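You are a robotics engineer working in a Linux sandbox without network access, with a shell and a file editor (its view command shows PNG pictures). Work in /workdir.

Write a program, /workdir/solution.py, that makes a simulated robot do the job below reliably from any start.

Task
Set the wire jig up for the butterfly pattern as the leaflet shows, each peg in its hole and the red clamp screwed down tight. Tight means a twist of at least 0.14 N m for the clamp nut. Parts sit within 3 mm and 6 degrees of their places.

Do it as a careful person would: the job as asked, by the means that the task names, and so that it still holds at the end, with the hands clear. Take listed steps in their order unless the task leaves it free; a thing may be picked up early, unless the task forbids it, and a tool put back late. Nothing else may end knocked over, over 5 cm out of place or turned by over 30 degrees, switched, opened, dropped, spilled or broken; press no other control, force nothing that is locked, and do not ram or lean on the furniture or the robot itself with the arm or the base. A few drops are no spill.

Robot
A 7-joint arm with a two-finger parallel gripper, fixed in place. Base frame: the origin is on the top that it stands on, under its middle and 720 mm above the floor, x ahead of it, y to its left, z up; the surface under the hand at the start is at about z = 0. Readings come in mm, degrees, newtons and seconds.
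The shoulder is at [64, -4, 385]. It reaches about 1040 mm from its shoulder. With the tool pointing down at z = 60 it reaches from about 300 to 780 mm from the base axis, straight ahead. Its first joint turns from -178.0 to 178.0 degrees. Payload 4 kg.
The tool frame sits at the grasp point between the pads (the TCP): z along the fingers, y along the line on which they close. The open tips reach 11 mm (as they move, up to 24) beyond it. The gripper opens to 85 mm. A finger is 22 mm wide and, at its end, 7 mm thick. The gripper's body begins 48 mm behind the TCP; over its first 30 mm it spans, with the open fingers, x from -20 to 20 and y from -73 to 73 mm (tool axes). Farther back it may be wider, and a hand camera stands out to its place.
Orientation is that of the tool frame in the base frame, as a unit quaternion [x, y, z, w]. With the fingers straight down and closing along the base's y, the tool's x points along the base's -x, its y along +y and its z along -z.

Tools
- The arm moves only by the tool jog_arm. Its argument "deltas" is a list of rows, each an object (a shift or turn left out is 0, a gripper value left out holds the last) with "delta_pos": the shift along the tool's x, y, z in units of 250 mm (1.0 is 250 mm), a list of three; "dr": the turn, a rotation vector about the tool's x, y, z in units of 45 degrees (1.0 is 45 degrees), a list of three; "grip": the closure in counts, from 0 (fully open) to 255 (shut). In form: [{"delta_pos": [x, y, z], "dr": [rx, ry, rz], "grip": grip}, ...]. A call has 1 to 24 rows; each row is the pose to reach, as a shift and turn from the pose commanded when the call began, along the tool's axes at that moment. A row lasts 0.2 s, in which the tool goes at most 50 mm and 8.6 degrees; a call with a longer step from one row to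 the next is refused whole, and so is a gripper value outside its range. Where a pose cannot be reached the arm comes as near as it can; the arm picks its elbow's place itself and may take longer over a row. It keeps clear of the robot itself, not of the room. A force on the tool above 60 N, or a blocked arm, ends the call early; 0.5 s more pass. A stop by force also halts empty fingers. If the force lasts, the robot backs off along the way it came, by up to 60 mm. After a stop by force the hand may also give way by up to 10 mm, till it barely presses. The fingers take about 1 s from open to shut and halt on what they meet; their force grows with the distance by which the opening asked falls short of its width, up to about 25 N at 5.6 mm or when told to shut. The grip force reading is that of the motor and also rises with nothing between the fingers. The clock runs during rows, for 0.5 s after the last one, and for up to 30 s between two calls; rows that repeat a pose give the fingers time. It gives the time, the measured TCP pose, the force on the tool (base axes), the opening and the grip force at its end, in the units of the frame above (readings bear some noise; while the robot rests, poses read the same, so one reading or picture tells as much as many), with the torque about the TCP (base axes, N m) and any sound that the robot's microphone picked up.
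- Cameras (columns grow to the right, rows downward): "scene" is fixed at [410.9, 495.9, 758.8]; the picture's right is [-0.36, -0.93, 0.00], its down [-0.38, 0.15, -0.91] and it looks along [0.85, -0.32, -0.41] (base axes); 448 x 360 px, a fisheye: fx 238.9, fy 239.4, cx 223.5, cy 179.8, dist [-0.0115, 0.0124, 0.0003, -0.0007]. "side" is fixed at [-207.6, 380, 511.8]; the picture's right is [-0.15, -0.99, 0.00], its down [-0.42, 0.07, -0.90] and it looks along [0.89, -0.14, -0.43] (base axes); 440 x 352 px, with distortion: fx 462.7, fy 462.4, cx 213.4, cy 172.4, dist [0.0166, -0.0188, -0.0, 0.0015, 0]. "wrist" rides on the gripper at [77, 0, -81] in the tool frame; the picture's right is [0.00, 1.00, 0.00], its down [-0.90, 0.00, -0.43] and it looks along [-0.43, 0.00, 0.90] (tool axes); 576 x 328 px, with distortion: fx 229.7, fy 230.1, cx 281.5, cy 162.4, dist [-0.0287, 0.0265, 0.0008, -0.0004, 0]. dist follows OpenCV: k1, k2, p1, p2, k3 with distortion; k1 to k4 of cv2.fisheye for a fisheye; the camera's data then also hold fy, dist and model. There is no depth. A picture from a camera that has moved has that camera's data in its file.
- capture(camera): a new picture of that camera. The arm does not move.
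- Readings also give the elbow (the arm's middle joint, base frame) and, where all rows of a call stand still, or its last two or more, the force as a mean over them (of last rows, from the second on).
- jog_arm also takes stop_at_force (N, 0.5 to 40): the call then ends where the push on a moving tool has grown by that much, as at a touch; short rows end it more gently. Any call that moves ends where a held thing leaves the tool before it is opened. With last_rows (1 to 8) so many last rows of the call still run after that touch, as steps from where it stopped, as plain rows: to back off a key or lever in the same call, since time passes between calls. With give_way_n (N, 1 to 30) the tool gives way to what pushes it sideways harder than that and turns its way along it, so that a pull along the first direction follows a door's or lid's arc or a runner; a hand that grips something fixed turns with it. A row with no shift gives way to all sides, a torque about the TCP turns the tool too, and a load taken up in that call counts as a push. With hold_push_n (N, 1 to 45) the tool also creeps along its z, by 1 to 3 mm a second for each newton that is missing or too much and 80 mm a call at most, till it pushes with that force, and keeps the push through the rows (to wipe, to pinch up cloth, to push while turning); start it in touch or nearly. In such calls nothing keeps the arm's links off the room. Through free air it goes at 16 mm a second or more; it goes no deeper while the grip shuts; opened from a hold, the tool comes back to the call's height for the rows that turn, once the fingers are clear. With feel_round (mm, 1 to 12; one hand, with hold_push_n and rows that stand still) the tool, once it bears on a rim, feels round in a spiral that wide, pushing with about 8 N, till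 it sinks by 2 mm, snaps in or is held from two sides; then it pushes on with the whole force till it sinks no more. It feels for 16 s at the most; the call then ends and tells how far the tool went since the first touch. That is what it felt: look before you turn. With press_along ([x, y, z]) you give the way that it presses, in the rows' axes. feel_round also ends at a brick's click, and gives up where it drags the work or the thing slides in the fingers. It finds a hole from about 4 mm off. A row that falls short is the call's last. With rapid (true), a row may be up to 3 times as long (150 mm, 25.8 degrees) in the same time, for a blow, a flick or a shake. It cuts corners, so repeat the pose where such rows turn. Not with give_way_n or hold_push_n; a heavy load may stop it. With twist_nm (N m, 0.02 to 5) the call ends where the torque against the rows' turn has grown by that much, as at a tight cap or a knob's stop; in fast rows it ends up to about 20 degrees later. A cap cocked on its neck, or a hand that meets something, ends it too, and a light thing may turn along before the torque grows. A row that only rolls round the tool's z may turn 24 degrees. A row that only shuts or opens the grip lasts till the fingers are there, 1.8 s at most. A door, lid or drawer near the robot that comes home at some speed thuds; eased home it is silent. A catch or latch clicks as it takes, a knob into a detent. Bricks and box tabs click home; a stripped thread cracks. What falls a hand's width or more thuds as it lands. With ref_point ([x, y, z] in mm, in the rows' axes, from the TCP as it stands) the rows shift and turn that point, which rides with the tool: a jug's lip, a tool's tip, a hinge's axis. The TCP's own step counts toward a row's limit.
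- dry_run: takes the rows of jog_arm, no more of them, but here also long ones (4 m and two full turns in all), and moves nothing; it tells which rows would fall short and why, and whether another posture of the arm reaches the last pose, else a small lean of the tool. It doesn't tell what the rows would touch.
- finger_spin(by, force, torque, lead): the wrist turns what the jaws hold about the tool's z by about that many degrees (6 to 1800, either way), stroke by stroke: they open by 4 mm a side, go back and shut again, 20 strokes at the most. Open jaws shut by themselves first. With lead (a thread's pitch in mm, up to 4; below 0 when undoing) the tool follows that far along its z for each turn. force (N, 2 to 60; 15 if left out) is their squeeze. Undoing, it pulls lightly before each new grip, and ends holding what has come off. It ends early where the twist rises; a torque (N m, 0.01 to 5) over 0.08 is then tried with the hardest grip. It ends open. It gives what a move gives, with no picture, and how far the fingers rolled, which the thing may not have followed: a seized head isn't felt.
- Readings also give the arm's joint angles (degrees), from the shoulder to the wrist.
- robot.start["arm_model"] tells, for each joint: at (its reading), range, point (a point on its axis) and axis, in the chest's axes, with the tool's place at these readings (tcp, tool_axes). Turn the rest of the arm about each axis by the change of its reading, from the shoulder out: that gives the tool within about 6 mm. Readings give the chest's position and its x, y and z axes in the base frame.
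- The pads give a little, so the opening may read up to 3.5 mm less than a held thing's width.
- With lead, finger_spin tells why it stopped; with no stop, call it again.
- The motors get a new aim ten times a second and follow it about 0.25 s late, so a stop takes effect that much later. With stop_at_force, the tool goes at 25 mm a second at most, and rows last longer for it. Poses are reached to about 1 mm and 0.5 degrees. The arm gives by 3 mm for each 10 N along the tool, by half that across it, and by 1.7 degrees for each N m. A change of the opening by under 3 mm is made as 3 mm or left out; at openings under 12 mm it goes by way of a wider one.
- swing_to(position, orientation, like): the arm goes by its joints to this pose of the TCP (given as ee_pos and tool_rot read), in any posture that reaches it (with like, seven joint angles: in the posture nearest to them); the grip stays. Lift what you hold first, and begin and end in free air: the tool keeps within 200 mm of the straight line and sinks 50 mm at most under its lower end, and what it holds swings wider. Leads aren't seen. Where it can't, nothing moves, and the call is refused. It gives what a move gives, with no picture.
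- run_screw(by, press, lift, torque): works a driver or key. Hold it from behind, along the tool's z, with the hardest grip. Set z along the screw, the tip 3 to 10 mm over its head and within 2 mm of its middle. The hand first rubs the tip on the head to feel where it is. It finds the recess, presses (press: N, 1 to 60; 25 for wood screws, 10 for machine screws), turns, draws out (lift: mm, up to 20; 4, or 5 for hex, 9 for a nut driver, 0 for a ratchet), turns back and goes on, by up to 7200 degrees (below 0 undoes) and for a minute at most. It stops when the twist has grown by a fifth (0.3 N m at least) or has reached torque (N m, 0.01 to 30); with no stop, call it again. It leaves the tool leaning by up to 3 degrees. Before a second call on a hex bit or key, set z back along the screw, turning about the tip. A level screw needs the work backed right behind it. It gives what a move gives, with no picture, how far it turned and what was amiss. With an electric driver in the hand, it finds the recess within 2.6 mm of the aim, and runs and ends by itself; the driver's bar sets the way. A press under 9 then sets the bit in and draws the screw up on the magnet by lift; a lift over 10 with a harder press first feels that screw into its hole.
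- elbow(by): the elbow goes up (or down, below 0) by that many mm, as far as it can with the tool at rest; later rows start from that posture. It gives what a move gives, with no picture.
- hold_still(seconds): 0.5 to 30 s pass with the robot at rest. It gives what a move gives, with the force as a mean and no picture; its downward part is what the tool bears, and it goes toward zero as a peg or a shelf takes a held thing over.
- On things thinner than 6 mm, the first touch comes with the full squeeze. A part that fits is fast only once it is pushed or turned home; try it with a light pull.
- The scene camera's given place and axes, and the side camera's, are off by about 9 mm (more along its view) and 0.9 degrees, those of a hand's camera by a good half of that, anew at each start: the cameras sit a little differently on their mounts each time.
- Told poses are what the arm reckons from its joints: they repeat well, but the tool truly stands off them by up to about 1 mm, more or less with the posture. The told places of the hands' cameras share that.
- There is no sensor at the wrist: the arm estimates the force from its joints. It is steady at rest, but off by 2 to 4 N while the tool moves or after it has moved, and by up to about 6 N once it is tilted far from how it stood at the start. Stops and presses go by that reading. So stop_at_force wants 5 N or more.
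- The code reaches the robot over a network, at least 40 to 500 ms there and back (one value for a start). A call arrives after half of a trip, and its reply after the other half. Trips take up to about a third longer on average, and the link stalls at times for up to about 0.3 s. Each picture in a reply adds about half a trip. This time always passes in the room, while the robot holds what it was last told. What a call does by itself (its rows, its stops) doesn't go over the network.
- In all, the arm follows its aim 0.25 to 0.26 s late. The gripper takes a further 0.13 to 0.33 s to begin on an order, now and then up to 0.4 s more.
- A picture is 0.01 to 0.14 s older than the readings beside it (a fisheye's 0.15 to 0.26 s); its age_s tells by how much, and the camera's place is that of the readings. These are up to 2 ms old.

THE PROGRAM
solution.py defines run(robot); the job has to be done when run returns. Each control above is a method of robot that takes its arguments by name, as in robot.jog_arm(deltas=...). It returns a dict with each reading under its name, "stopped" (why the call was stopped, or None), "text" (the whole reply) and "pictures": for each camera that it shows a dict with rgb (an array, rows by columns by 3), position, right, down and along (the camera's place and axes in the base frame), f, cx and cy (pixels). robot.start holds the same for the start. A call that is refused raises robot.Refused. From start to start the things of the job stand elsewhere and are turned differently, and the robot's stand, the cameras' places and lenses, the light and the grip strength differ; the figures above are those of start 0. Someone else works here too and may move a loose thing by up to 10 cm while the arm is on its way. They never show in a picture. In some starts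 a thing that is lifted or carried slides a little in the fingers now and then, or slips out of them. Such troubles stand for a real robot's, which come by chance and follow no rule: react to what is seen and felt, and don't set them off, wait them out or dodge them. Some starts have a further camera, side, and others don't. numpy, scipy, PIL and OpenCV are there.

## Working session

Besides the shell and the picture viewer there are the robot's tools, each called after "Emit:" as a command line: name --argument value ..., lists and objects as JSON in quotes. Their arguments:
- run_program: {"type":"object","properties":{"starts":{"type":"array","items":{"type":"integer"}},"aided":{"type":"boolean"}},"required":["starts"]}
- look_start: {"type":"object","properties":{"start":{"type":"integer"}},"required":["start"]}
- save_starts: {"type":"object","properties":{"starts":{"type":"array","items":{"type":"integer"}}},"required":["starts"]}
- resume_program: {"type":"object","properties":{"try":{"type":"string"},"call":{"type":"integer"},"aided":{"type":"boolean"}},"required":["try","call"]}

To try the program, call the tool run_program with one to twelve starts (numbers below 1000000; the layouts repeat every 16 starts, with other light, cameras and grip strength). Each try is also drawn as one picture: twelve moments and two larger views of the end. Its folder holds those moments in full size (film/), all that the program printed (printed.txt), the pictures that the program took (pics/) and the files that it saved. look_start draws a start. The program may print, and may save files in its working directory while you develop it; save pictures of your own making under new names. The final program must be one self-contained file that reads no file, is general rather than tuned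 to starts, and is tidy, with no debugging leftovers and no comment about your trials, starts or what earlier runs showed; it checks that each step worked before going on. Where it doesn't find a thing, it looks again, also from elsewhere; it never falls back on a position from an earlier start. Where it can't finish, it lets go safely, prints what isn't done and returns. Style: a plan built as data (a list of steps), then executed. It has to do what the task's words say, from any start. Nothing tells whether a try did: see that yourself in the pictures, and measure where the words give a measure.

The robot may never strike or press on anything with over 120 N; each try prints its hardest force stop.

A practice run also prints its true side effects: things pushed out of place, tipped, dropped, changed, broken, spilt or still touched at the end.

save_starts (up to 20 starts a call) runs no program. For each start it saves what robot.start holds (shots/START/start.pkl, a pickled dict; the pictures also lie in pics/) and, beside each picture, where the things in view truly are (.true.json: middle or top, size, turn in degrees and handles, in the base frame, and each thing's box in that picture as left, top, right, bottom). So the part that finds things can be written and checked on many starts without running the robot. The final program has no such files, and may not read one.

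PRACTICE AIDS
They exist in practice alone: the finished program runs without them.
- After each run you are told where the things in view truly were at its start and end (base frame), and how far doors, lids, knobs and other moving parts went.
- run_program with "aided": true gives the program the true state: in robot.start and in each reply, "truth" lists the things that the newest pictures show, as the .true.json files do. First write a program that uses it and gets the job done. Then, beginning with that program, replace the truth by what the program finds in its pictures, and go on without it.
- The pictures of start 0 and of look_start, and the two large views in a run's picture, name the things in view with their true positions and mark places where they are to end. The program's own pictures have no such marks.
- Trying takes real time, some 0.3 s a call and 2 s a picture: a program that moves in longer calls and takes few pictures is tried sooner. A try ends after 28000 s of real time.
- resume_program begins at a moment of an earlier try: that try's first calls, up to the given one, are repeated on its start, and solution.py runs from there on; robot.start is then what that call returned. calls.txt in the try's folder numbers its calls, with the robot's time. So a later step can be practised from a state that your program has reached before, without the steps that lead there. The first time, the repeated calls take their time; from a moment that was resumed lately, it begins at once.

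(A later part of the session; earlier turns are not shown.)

```bash
cd /workdir; python3 -c "
import json,numpy as np,glob
for s in range(16):
    t={}
    for f in sorted(glob.glob(f'shots/{s}/pics/*.true.json')):
        for x in json.load(open(f))['things']: t[(x['name'],tuple(x['centre']))]=x
    t=list(t.values())
    print(s,len(t),[(x['name'],x['centre'],x['yaw'],x['size'] if s<3 else '') for x in t if 'peg' not in x['name']])
    print('    ',[(x['name'][0],x['centre'][0],x['centre'][1]) for x in t if 'peg' in x['name']])
"
```

```text
0 16 [('wire clamp', [734.0, 68.0, 34.0], 180.0, [48.0, 18.0, 10.0]), ('clamp nut', [334.0, 68.0, 34.0], 180.0, [22.0, 22.0, 12.0]), ('wire jig plate', [534.0, 173.0, 43.0], 180.0, [200.0, 168.0, 37.0]), ('wire jig project board', [534.0, 153.0, 19.0], 180.0, [590.0, 300.0, 38.0])]
     [('l', 705.0, 140.0), ('l', 305.0, 140.0), ('m', 763.0, 140.0), ('m', 363.0, 140.0), ('m', 705.0, 198.0), ('m', 305.0, 198.0), ('s', 763.0, 198.0), ('s', 363.0, 198.0), ('s', 705.0, 256.0), ('s', 305.0, 256.0), ('s', 763.0, 256.0), ('s', 363.0, 256.0)]
1 16 [('wire clamp', [684.0, 68.0, 34.0], 180.0, [48.0, 18.0, 10.0]), ('clamp nut', [284.0, 68.0, 34.0], 180.0, [22.0, 22.0, 12.0]), ('wire jig leaflet', [495.0, -117.0, 133.0], 179.0, [420.0, 193.0, 265.0]), ('wire jig plate', [484.0, 173.0, 43.0], 180.0, [200.0, 168.0, 37.0])]
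     [('l', 655.0, 140.0), ('l', 255.0, 140.0), ('m', 713.0, 140.0), ('m', 313.0, 140.0), ('m', 655.0, 198.0), ('m', 255.0, 198.0), ('s', 713.0, 198.0), ('s', 313.0, 198.0), ('s', 655.0, 256.0), ('s', 255.0, 256.0), ('s', 713.0, 256.0), ('s', 313.0, 256.0)]
2 16 [('wire clamp', [684.0, 118.0, 34.0], 180.0, [48.0, 18.0, 10.0]), ('clamp nut', [284.0, 118.0, 34.0], 180.0, [22.0, 22.0, 12.0]), ('wire jig leaflet', [484.0, -69.0, 133.0], 180.0, [420.0, 193.0, 265.0]), ('wire jig project board', [484.0, 203.0, 19.0], 180.0, [590.0, 300.0, 38.0])]
     [('l', 655.0, 190.0), ('l', 255.0, 190.0), ('m', 713.0, 190.0), ('m', 313.0, 190.0), ('m', 655.0, 248.0), ('m', 255.0, 248.0), ('s', 713.0, 248.0), ('s', 313.0, 248.0), ('s', 655.0, 306.0), ('s', 255.0, 306.0), ('s', 713.0, 306.0), ('s', 313.0, 306.0)]
3 16 [('wire clamp', [684.0, 168.0, 34.0], 180.0, ''), ('clamp nut', [284.0, 168.0, 34.0], 180.0, ''), ('wire jig plate', [484.0, 273.0, 43.0], 180.0, ''), ('wire jig project board', [484.0, 253.0, 19.0], 180.0, '')]
     [('l', 655.0, 240.0), ('l', 255.0, 240.0), ('m', 713.0, 240.0), ('m', 313.0, 240.0), ('m', 655.0, 298.0), ('m', 255.0, 298.0), ('s', 713.0, 298.0), ('s', 313.0, 298.0), ('s', 655.0, 356.0), ('s', 255.0, 356.0), ('s', 713.0, 356.0), ('s', 313.0, 356.0)]
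4 16 [('wire clamp', [734.0, 68.0, 34.0], 180.0, ''), ('clamp nut', [334.0, 68.0, 34.0], 180.0, ''), ('wire jig plate', [534.0, 173.0, 43.0], 180.0, ''), ('wire jig project board', [534.0, 153.0, 19.0], 180.0, '')]
     [('l', 705.0, 140.0), ('l', 305.0, 140.0), ('m', 763.0, 140.0), ('m', 363.0, 140.0), ('m', 705.0, 198.0), ('m', 305.0, 198.0), ('s', 763.0, 198.0), ('s', 363.0, 198.0), ('s', 705.0, 256.0), ('s', 305.0, 256.0), ('s', 763.0, 256.0), ('s', 363.0, 256.0)]
5 16 [('wire clamp', [734.0, 118.0, 34.0], 180.0, ''), ('clamp nut', [334.0, 118.0, 34.0], 180.0, ''), ('wire jig leaflet', [569.0, -61.0, 133.0], 180.0, ''), ('wire jig plate', [534.0, 223.0, 43.0], 180.0, '')]
     [('l', 705.0, 190.0), ('l', 305.0, 190.0), ('m', 763.0, 190.0), ('m', 363.0, 190.0), ('m', 705.0, 248.0), ('m', 305.0, 248.0), ('s', 763.0, 248.0), ('s', 363.0, 248.0), ('s', 705.0, 306.0), ('s', 305.0, 306.0), ('s', 763.0, 306.0), ('s', 363.0, 306.0)]
6 16 [('wire clamp', [734.0, 68.0, 34.0], 180.0, ''), ('clamp nut', [334.0, 68.0, 34.0], 180.0, ''), ('wire jig leaflet', [547.0, -115.0, 133.0], 180.0, ''), ('wire jig plate', [534.0, 173.0, 43.0], 180.0, '')]
     [('l', 705.0, 140.0), ('l', 305.0, 140.0), ('m', 763.0, 140.0), ('m', 363.0, 140.0), ('m', 705.0, 198.0), ('m', 305.0, 198.0), ('s', 763.0, 198.0), ('s', 363.0, 198.0), ('s', 705.0, 256.0), ('s', 305.0, 256.0), ('s', 763.0, 256.0), ('s', 363.0, 256.0)]
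7 16 [('wire clamp', [734.0, 18.0, 34.0], 180.0, ''), ('clamp nut', [334.0, 18.0, 34.0], 180.0, ''), ('wire jig plate', [534.0, 123.0, 43.0], 180.0, ''), ('wire jig project board', [534.0, 103.0, 19.0], 180.0, '')]
     [('l', 705.0, 90.0), ('l', 305.0, 90.0), ('m', 763.0, 90.0), ('m', 363.0, 90.0), ('m', 705.0, 148.0), ('m', 305.0, 148.0), ('s', 763.0, 148.0), ('s', 363.0, 148.0), ('s', 705.0, 206.0), ('s', 305.0, 206.0), ('s', 763.0, 206.0), ('s', 363.0, 206.0)]
8 15 [('wire clamp', [734.0, 68.0, 34.0], 180.0, ''), ('clamp nut', [334.0, 68.0, 34.0], 180.0, ''), ('wire jig leaflet', [534.0, -122.0, 133.0], 180.0, '')]
     [('l', 705.0, 140.0), ('l', 305.0, 140.0), ('m', 763.0, 140.0), ('m', 363.0, 140.0), ('m', 705.0, 198.0), ('m', 305.0, 198.0), ('s', 763.0, 198.0), ('s', 363.0, 198.0), ('s', 705.0, 256.0), ('s', 305.0, 256.0), ('s', 763.0, 256.0), ('s', 363.0, 256.0)]
9 16 [('wire clamp', [734.0, 68.0, 34.0], 180.0, ''), ('clamp nut', [334.0, 68.0, 34.0], 180.0, ''), ('wire jig plate', [534.0, 173.0, 43.0], 180.0, ''), ('wire jig project board', [534.0, 153.0, 19.0], 180.0, '')]
     [('l', 705.0, 140.0), ('l', 305.0, 140.0), ('m', 763.0, 140.0), ('m', 363.0, 140.0), ('m', 705.0, 198.0), ('m', 305.0, 198.0), ('s', 763.0, 198.0), ('s', 363.0, 198.0), ('s', 705.0, 256.0), ('s', 305.0, 256.0), ('s', 763.0, 256.0), ('s', 363.0, 256.0)]
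10 14 [('wire clamp', [734.0, 68.0, 34.0], 180.0, ''), ('clamp nut', [334.0, 68.0, 34.0], 180.0, '')]
     [('l', 705.0, 140.0), ('l', 305.0, 140.0), ('m', 763.0, 140.0), ('m', 363.0, 140.0), ('m', 705.0, 198.0), ('m', 305.0, 198.0), ('s', 763.0, 198.0), ('s', 363.0, 198.0), ('s', 705.0, 256.0), ('s', 305.0, 256.0), ('s', 763.0, 256.0), ('s', 363.0, 256.0)]
11 15 [('wire clamp', [734.0, 68.0, 34.0], 180.0, ''), ('clamp nut', [334.0, 68.0, 34.0], 180.0, ''), ('wire jig leaflet', [534.0, -122.0, 133.0], 180.0, '')]
     [('l', 705.0, 140.0), ('l', 305.0, 140.0), ('m', 763.0, 140.0), ('m', 363.0, 140.0), ('m', 705.0, 198.0), ('m', 305.0, 198.0), ('s', 763.0, 198.0), ('s', 363.0, 198.0), ('s', 705.0, 256.0), ('s', 305.0, 256.0), ('s', 763.0, 256.0), ('s', 363.0, 256.0)]
12 16 [('wire clamp', [734.0, 68.0, 34.0], 180.0, ''), ('clamp nut', [334.0, 68.0, 34.0], 180.0, ''), ('wire jig plate', [534.0, 173.0, 43.0], 180.0, ''), ('wire jig project board', [534.0, 153.0, 19.0], 180.0, '')]
     [('l', 705.0, 140.0), ('l', 305.0, 140.0), ('m', 763.0, 140.0), ('m', 363.0, 140.0), ('m', 705.0, 198.0), ('m', 305.0, 198.0), ('s', 763.0, 198.0), ('s', 363.0, 198.0), ('s', 705.0, 256.0), ('s', 305.0, 256.0), ('s', 763.0, 256.0), ('s', 363.0, 256.0)]
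13 16 [('wire clamp', [734.0, 68.0, 34.0], 180.0, ''), ('clamp nut', [334.0, 68.0, 34.0], 180.0, ''), ('wire jig plate', [534.0, 173.0, 43.0], 180.0, ''), ('wire jig project board', [534.0, 153.0, 19.0], 180.0, '')]
     [('l', 705.0, 140.0), ('l', 305.0, 140.0), ('m', 763.0, 140.0), ('m', 363.0, 140.0), ('m', 705.0, 198.0), ('m', 305.0, 198.0), ('s', 763.0, 198.0), ('s', 363.0, 198.0), ('s', 705.0, 256.0), ('s', 305.0, 256.0), ('s', 763.0, 256.0), ('s', 363.0, 256.0)]
14 16 [('wire clamp', [734.0, 68.0, 34.0], 180.0, ''), ('clamp nut', [334.0, 68.0, 34.0], 180.0, ''), ('wire jig plate', [534.0, 173.0, 43.0], 180.0, ''), ('wire jig project board', [534.0, 153.0, 19.0], 180.0, '')]
     [('l', 705.0, 140.0), ('l', 305.0, 140.0), ('m', 763.0, 140.0), ('m', 363.0, 140.0), ('m', 705.0, 198.0), ('m', 305.0, 198.0), ('s', 763.0, 198.0), ('s', 363.0, 198.0), ('s', 705.0, 256.0), ('s', 305.0, 256.0), ('s', 763.0, 256.0), ('s', 363.0, 256.0)]
15 16 [('wire clamp', [734.0, 68.0, 34.0], 180.0, ''), ('clamp nut', [334.0, 68.0, 34.0], 180.0, ''), ('wire jig plate', [534.0, 173.0, 43.0], 180.0, ''), ('wire jig project board', [534.0, 153.0, 19.0], 180.0, '')]
     [('l', 705.0, 140.0), ('l', 305.0, 140.0), ('m', 763.0, 140.0), ('m', 363.0, 140.0), ('m', 705.0, 198.0), ('m', 305.0, 198.0), ('s', 763.0, 198.0), ('s', 363.0, 198.0), ('s', 705.0, 256.0), ('s', 305.0, 256.0), ('s', 763.0, 256.0), ('s', 363.0, 256.0)]
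```

```bash
cd /workdir; cat > base.py <<'EOF'
import numpy as np, cv2, pickle
from scipy.spatial.transform import Rotation as Rot

def tool_down(yaw, tilt=0.0):
    R0 = np.diag([-1.0, 1.0, -1.0])
    return Rot.from_euler('z', yaw, degrees=True).as_matrix() @ R0 @ Rot.from_euler('y', tilt, degrees=True).as_matrix()

class Arm:
    def __init__(s, robot):
        s.r = robot; s.last = robot.start
        s.p = np.array(robot.start['ee_pos'], float); s.R = Rot.from_quat(robot.start['tool_rot']).as_matrix()
        s.n = 0; s.log=[]
    def row(s, p, R, grip=None):
        d = {'delta_pos': (s.R.T @ (p - s.p) / 250).tolist(), 'dr': (Rot.from_matrix(s.R.T @ R).as_rotvec(degrees=True) / 45).tolist()}
        if grip is not None: d['grip'] = int(grip)
        return d
    def go(s, p=None, R=None, grip=None, step=40, hold=1, **kw):
        p = s.p if p is None else np.array(p, float); R = s.R if R is None else R
        rv = Rot.from_matrix(s.R.T @ R).as_rotvec(degrees=True)
        n = int(max(1, np.ceil(np.linalg.norm(p - s.p) / step), np.ceil(np.linalg.norm(rv) / 8)))
        poses = [(s.p + (p - s.p) * i / n, s.R @ Rot.from_rotvec(rv * i / n, degrees=True).as_matrix()) for i in range(1, n + 1)] + [(p, R)] * hold
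        while poses:
            ch, poses = poses[:20], poses[20:]
            s.last = s.r.jog_arm(deltas=[s.row(a, b, grip) for a, b in ch], **kw)
            s.p, s.R = ch[-1]
            if s.last['stopped']:
                print('STOPPED', s.last['stopped']); s.sync(); break
        return s.last
    def sync(s):
        s.p = np.array(s.last['ee_pos'], float); s.R = Rot.from_quat(s.last['tool_rot']).as_matrix()
    def snap(s, name, cam='wrist'):
        r = s.r.capture(camera=cam)
        pickle.dump(dict(r), open(name + '.pkl', 'wb'))
        return r
    def say(s, tag=''):
        l = s.last
        print(tag, 't', l['clock'], 'cmd', np.round(s.p, 1), 'pos', l['ee_pos'], 'F', l['ft_force'], 'T', l['torque'], 'w', l['grip_width'], l['gripper_force'], 'j', l.get('joint angles'), l['stopped'])
EOF
cat > exp1.py <<'EOF'
def run(robot):
    a = Arm(robot)
    r = a.go([534, 250, 300]); print(r['text']); print(r.keys(), r['pictures'].keys())
    a.go([534, 173, 200]); a.say(); r = a.snap('p0'); print(r['text'])
    a.go([534, 173, 140]); a.say(); a.snap('p1')
    a.go([534, 173, 250], tool_down(-90)); a.say(); a.snap('p2')
    R = tool_down(-90, -30); print(R)
    a.go([534, 60, 220], R); a.say(); a.snap('l0')
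    for i, x in enumerate([664, 534, 404]):
        a.go([x, -40, 215], R); a.say(); a.snap(f'l1{i}')
    for i, x in enumerate([404, 534, 664]):
        a.go([x, 10, 125], R); a.say(); a.snap(f'l2{i}')
    a.go([534, 173, 250], tool_down(-90)); a.say()
EOF
cat base.py exp1.py > solution.py
```

```text
(no output)
```

Emit:
run_program --starts '[0]' --aided true

```text
start 0: the program ran to its end; ended at 23 s after 22 calls; force stops 0; side effects: none; picture: runs/003_start0/film.png
truly, at the start (base frame, mm): large peg middle [705.0, 140.0, 42.0], turned -180.0 degrees; large peg middle [305.0, 140.0, 42.0], turned -180.0 degrees; medium peg middle [763.0, 140.0, 42.0], turned -180.0 degrees; medium peg middle [363.0, 140.0, 42.0], turned -180.0 degrees; medium peg middle [705.0, 198.0, 42.0], turned -180.0 degrees; medium peg middle [305.0, 198.0, 42.0], turned -180.0 degrees; small peg middle [763.0, 198.0, 42.0], turned 180.0 degrees; small peg middle [363.0, 198.0, 42.0], turned 180.0 degrees; small peg middle [705.0, 256.0, 42.0], turned 180.0 degrees; small peg middle [305.0, 256.0, 42.0], turned 180.0 degrees; small peg middle [763.0, 256.0, 42.0], turned 180.0 degrees; small peg middle [363.0, 256.0, 42.0], turned 180.0 degrees; wire clamp middle [734.0, 68.0, 34.0], turned 180.0 degrees; clamp nut middle [334.0, 68.0, 34.0], turned 180.0 degrees; wire jig plate middle [534.0, 173.0, 43.0], turned 180.0 degrees; wire jig project board middle [534.0, 153.0, 19.0], turned 180.0 degrees
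truly, at the end (base frame, mm): large peg middle [705.0, 140.0, 42.0], turned -180.0 degrees; large peg middle [305.0, 140.0, 42.0], turned -180.0 degrees; medium peg middle [763.0, 140.0, 42.0], turned -180.0 degrees; medium peg middle [363.0, 140.0, 42.0], turned -180.0 degrees; medium peg middle [705.0, 198.0, 42.0], turned -180.0 degrees; medium peg middle [305.0, 198.0, 42.0], turned -180.0 degrees; small peg middle [763.0, 198.0, 42.0], turned 180.0 degrees; small peg middle [363.0, 198.0, 42.0], turned 180.0 degrees; small peg middle [705.0, 256.0, 42.0], turned 180.0 degrees; small peg middle [305.0, 256.0, 42.0], turned 180.0 degrees; small peg middle [763.0, 256.0, 42.0], turned 180.0 degrees; small peg middle [363.0, 256.0, 42.0], turned 180.0 degrees; wire clamp middle [734.0, 68.0, 34.0], turned 180.0 degrees; clamp nut middle [334.0, 68.0, 34.0], turned 180.0 degrees; wire jig plate middle [534.0, 173.0, 43.0], turned 180.0 degrees; wire jig project board middle [534.0, 153.0, 19.0], turned 180.0 degrees
 1.0, 0.002, 0.0]
ft_force: [0.0, 1.6, 1.2]
torque: [-0.2, -0.08, -0.13]
grip_width: 85.0
gripper_force: 0.1
joint angles: [23.8, 35.7, -6.6, 76.6, 4.0, 67.8, 149.4]
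elbow: [286.2, 94.0, 727.0]
joints allow a turn about the tool's z of: [360.0, -60.0]
chest position: [-0.0, -0.1, 384.7]
chest axes: [[1.0, -0.0001, 0.0], [0.0001, 1.0, 0.0], [0.0, 0.0, 1.0]]
dict_keys(['stopped', 'text', 'clock', 'ee_pos', 'tool_rot', 'ft_force', 'torque', 'grip_width', 'gripper_force', 'joint angles', 'elbow', "joints allow a turn about the tool's z of", 'chest position', 'chest axes', 'truth', 'pictures']) dict_keys([])
 t 3.5 cmd [534. 173. 200.] pos [533.5, 172.5, 200.0] F [-1.1, -0.6, -0.4] T [0.17, -0.27, -0.18] w 85.0 0.1 j [15.4, 39.2, -7.1, 91.3, 5.7, 49.8, 155.4] None
taken
 t 4.9 cmd [534. 173. 140.] pos [534.1, 172.8, 139.4] F [0.4, 0.5, -0.1] T [-0.07, 0.01, 0.01] w 85.0 0.1 j [16.5, 44.9, -5.4, 93.6, 5.5, 41.6, 155.6] None
 t 8.2 cmd [534. 173. 250.] pos [533.4, 172.9, 250.4] F [-0.1, 0.7, 0.6] T [-0.19, -0.15, -0.16] w 85.0 0.1 j [32.2, 35.4, 19.9, 88.7, -13.5, 58.2, 81.6] None
[[-1.92296269e-16  1.00000000e+00  1.11022302e-16]
 [ 8.66025404e-01  2.22044605e-16 -5.00000000e-01]
 [-5.00000000e-01  0.00000000e+00 -8.66025404e-01]]
 t 9.8 cmd [534.  60. 220.] pos [534.2, 59.4, 220.5] F [-0.1, 1.1, 0.4] T [-0.03, -0.01, -0.13] w 85.0 0.0 j [43.8, 45.6, 33.4, 89.6, 6.3, 59.6, 69.3] None
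 t 11.7 cmd [664. -40. 215.] pos [663.5, -40.4, 214.4] F [0.5, 2.5, 0.4] T [-0.31, -0.04, -0.07] w 85.0 0.0 j [24.7, 56.1, 31.2, 65.8, 4.7, 65.6, 82.6] None
 t 13.6 cmd [534. -40. 215.] pos [534.0, -39.8, 215.1] F [-0.2, 0.6, -0.4] T [-0.07, -0.03, -0.03] w 85.0 0.1 j [35.1, 43.1, 34.7, 97.1, 8.9, 49.8, 76.6] None
 t 15.2 cmd [404. -40. 215.] pos [403.8, -40.1, 215.0] F [2.0, 0.9, 0.2] T [-0.21, 0.19, -0.33] w 85.0 0.1 j [47.3, 33.1, 40.3, 121.7, 14.0, 38.7, 67.8] None
 t 16.8 cmd [404.  10. 125.] pos [404.0, 10.0, 124.4] F [-0.8, 1.0, 0.1] T [-0.25, -0.12, 0.1] w 85.0 0.1 j [49.1, 47.2, 34.0, 120.4, 6.9, 30.0, 61.8] None
 t 18.4 cmd [534.  10. 125.] pos [534.3, 9.9, 124.5] F [0.1, 1.2, 0.0] T [-0.11, -0.1, -0.07] w 85.0 0.1 j [37.7, 53.7, 30.7, 95.8, 6.2, 44.1, 68.9] None
 t 20.2 cmd [664.  10. 125.] pos [664.2, 10.2, 124.8] F [-0.6, 1.6, 0.4] T [-0.17, -0.04, -0.07] w 85.0 0.1 j [27.8, 64.6, 28.6, 64.5, 4.0, 61.3, 74.9] None
 t 22.5 cmd [534. 173. 250.] pos [533.8, 173.7, 250.4] F [0.1, 0.3, 0.7] T [0.09, -0.07, -0.01] w 85.0 0.0 j [29.6, 34.9, 15.3, 88.8, -10.2, 57.4, 78.8] None
```

```bash
cd /workdir; ls -R runs/003_start0 | head -80; cat runs/003_start0/calls.txt | cut -c1-200 | head; head -20 runs/003_start0/printed.txt
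```

```text
runs/003_start0:
calls.txt
film
film.png
l0.pkl
l10.pkl
l11.pkl
l12.pkl
l20.pkl
l21.pkl
l22.pkl
p0.pkl
p1.pkl
p2.pkl
pics
printed.txt
solution.py

runs/003_start0/film:
00_0s.png
01_0s.png
02_8s.png
03_8s.png
04_8s.png
05_14s.png
06_14s.png
07_20s.png
08_20s.png
09_20s.png
10_23s.png
11_23s.png

runs/003_start0/pics:
000_scene.json
000_scene.png
000_side.json
000_side.png
000_wrist.json
000_wrist.png
003_wrist.json
003_wrist.png
005_wrist.json
005_wrist.png
008_wrist.json
008_wrist.png
010_wrist.json
010_wrist.png
012_wrist.json
012_wrist.png
015_wrist.json
015_wrist.png
017_wrist.json
017_wrist.png
019_wrist.json
019_wrist.png
021_wrist.json
021_wrist.png
024_wrist.json
024_wrist.png
1 2.0 s jog_arm
2 3.5 s jog_arm
3 3.6 s capture
4 4.9 s jog_arm
5 4.9 s capture
6 8.2 s jog_arm
7 8.2 s capture
8 9.8 s jog_arm
9 9.9 s capture
10 11.7 s jog_arm
clock: 2.0
ee_pos: [533.6, 249.3, 299.7]
tool_rot: [0.0, 1.0, 0.002, 0.0]
ft_force: [0.0, 1.6, 1.2]
torque: [-0.2, -0.08, -0.13]
grip_width: 85.0
gripper_force: 0.1
joint angles: [23.8, 35.7, -6.6, 76.6, 4.0, 67.8, 149.4]
elbow: [286.2, 94.0, 727.0]
joints allow a turn about the tool's z of: [360.0, -60.0]
chest position: [-0.0, -0.1, 384.7]
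chest axes: [[1.0, -0.0001, 0.0], [0.0001, 1.0, 0.0], [0.0, 0.0, 1.0]]
dict_keys(['stopped', 'text', 'clock', 'ee_pos', 'tool_rot', 'ft_force', 'torque', 'grip_width', 'gripper_force', 'joint angles', 'elbow', "joints allow a turn about the tool's z of", 'chest position', 'chest axes', 'truth', 'pictures']) dict_keys([])
 t 3.5 cmd [534. 173. 200.] pos [533.5, 172.5, 200.0] F [-1.1, -0.6, -0.4] T [0.17, -0.27, -0.18] w 85.0 0.1 j [15.4, 39.2, -7.1, 91.3, 5.7, 49.8, 155.4] None
taken
 t 4.9 cmd [534. 173. 140.] pos [534.1, 172.8, 139.4] F [0.4, 0.5, -0.1] T [-0.07, 0.01, 0.01] w 85.0 0.1 j [16.5, 44.9, -5.4, 93.6, 5.5, 41.6, 155.6] None
 t 8.2 cmd [534. 173. 250.] pos [533.4, 172.9, 250.4] F [-0.1, 0.7, 0.6] T [-0.19, -0.15, -0.16] w 85.0 0.1 j [32.2, 35.4, 19.9, 88.7, -13.5, 58.2, 81.6] None
[[-1.92296269e-16  1.00000000e+00  1.11022302e-16]
 [ 8.66025404e-01  2.22044605e-16 -5.00000000e-01]
 [-5.00000000e-01  0.00000000e+00 -8.66025404e-01]]
```

View /workdir/runs/003_start0/film.png

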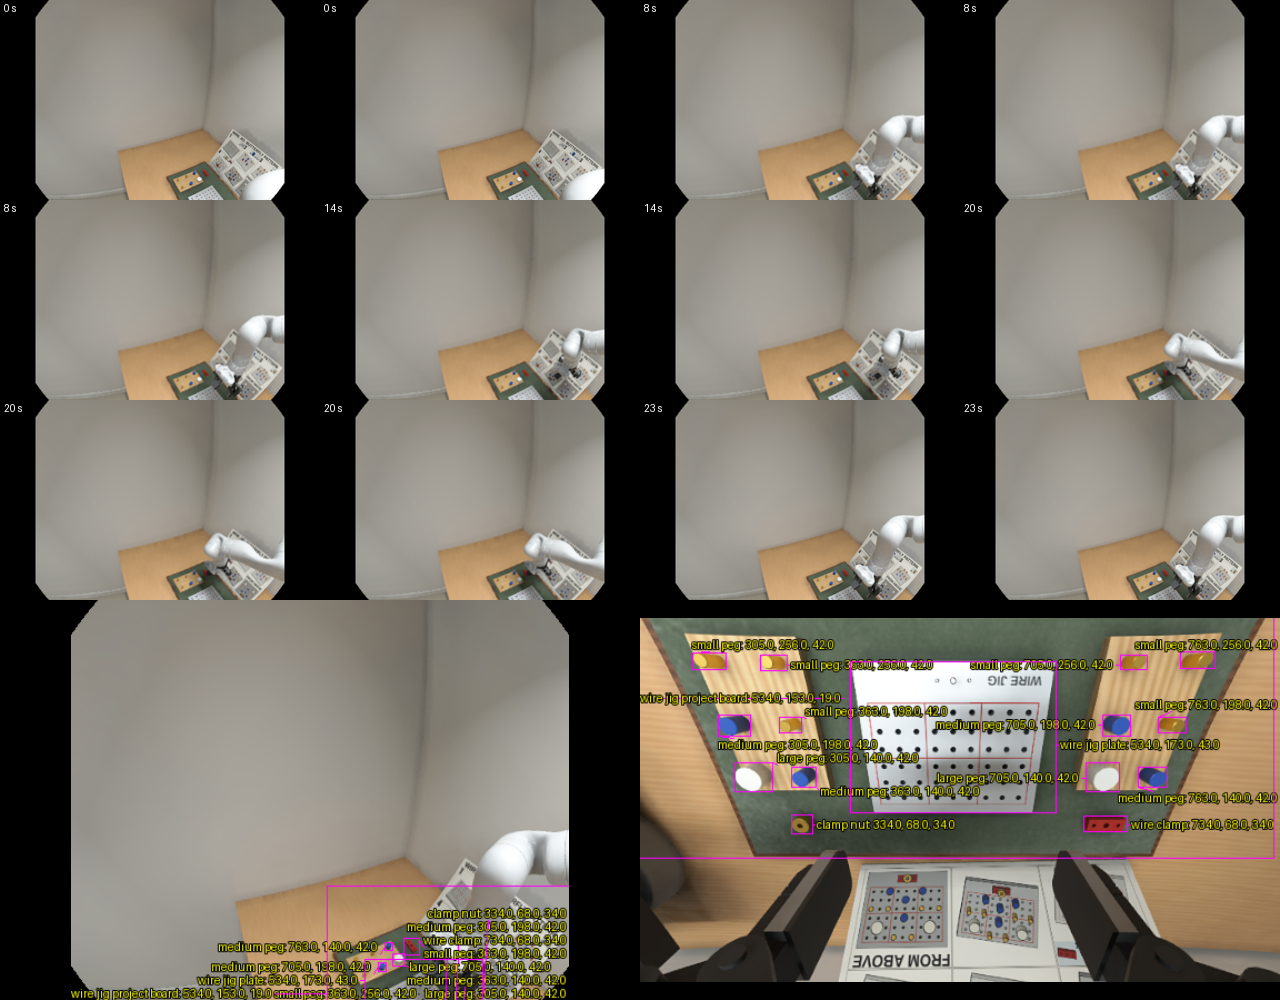

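```bash
cd /workdir; python3 -c "
import pickle,cv2,numpy as np
L=lambda n: pickle.load(open(f'runs/003_start0/{n}.pkl','rb'))['pictures']['wrist']['rgb'][:,:,::-1]
up=lambda im,k: cv2.resize(cv2.rotate(im,cv2.ROTATE_180),None,fx=k,fy=k,interpolation=cv2.INTER_CUBIC)
cv2.imwrite('view/l0.png',up(L('l0'),3))
cv2.imwrite('view/l1.png',np.vstack([up(L(n),2.5)[150:] for n in ['l10','l11','l12']]))
cv2.imwrite('view/l2.png',np.vstack([up(L(n),2.5)[150:] for n in ['l20','l21','l22']]))
cv2.imwrite('view/p.png',np.vstack([up(L(n),2) for n in ['p0','p1']]))
"
```

```text
(no output)
```

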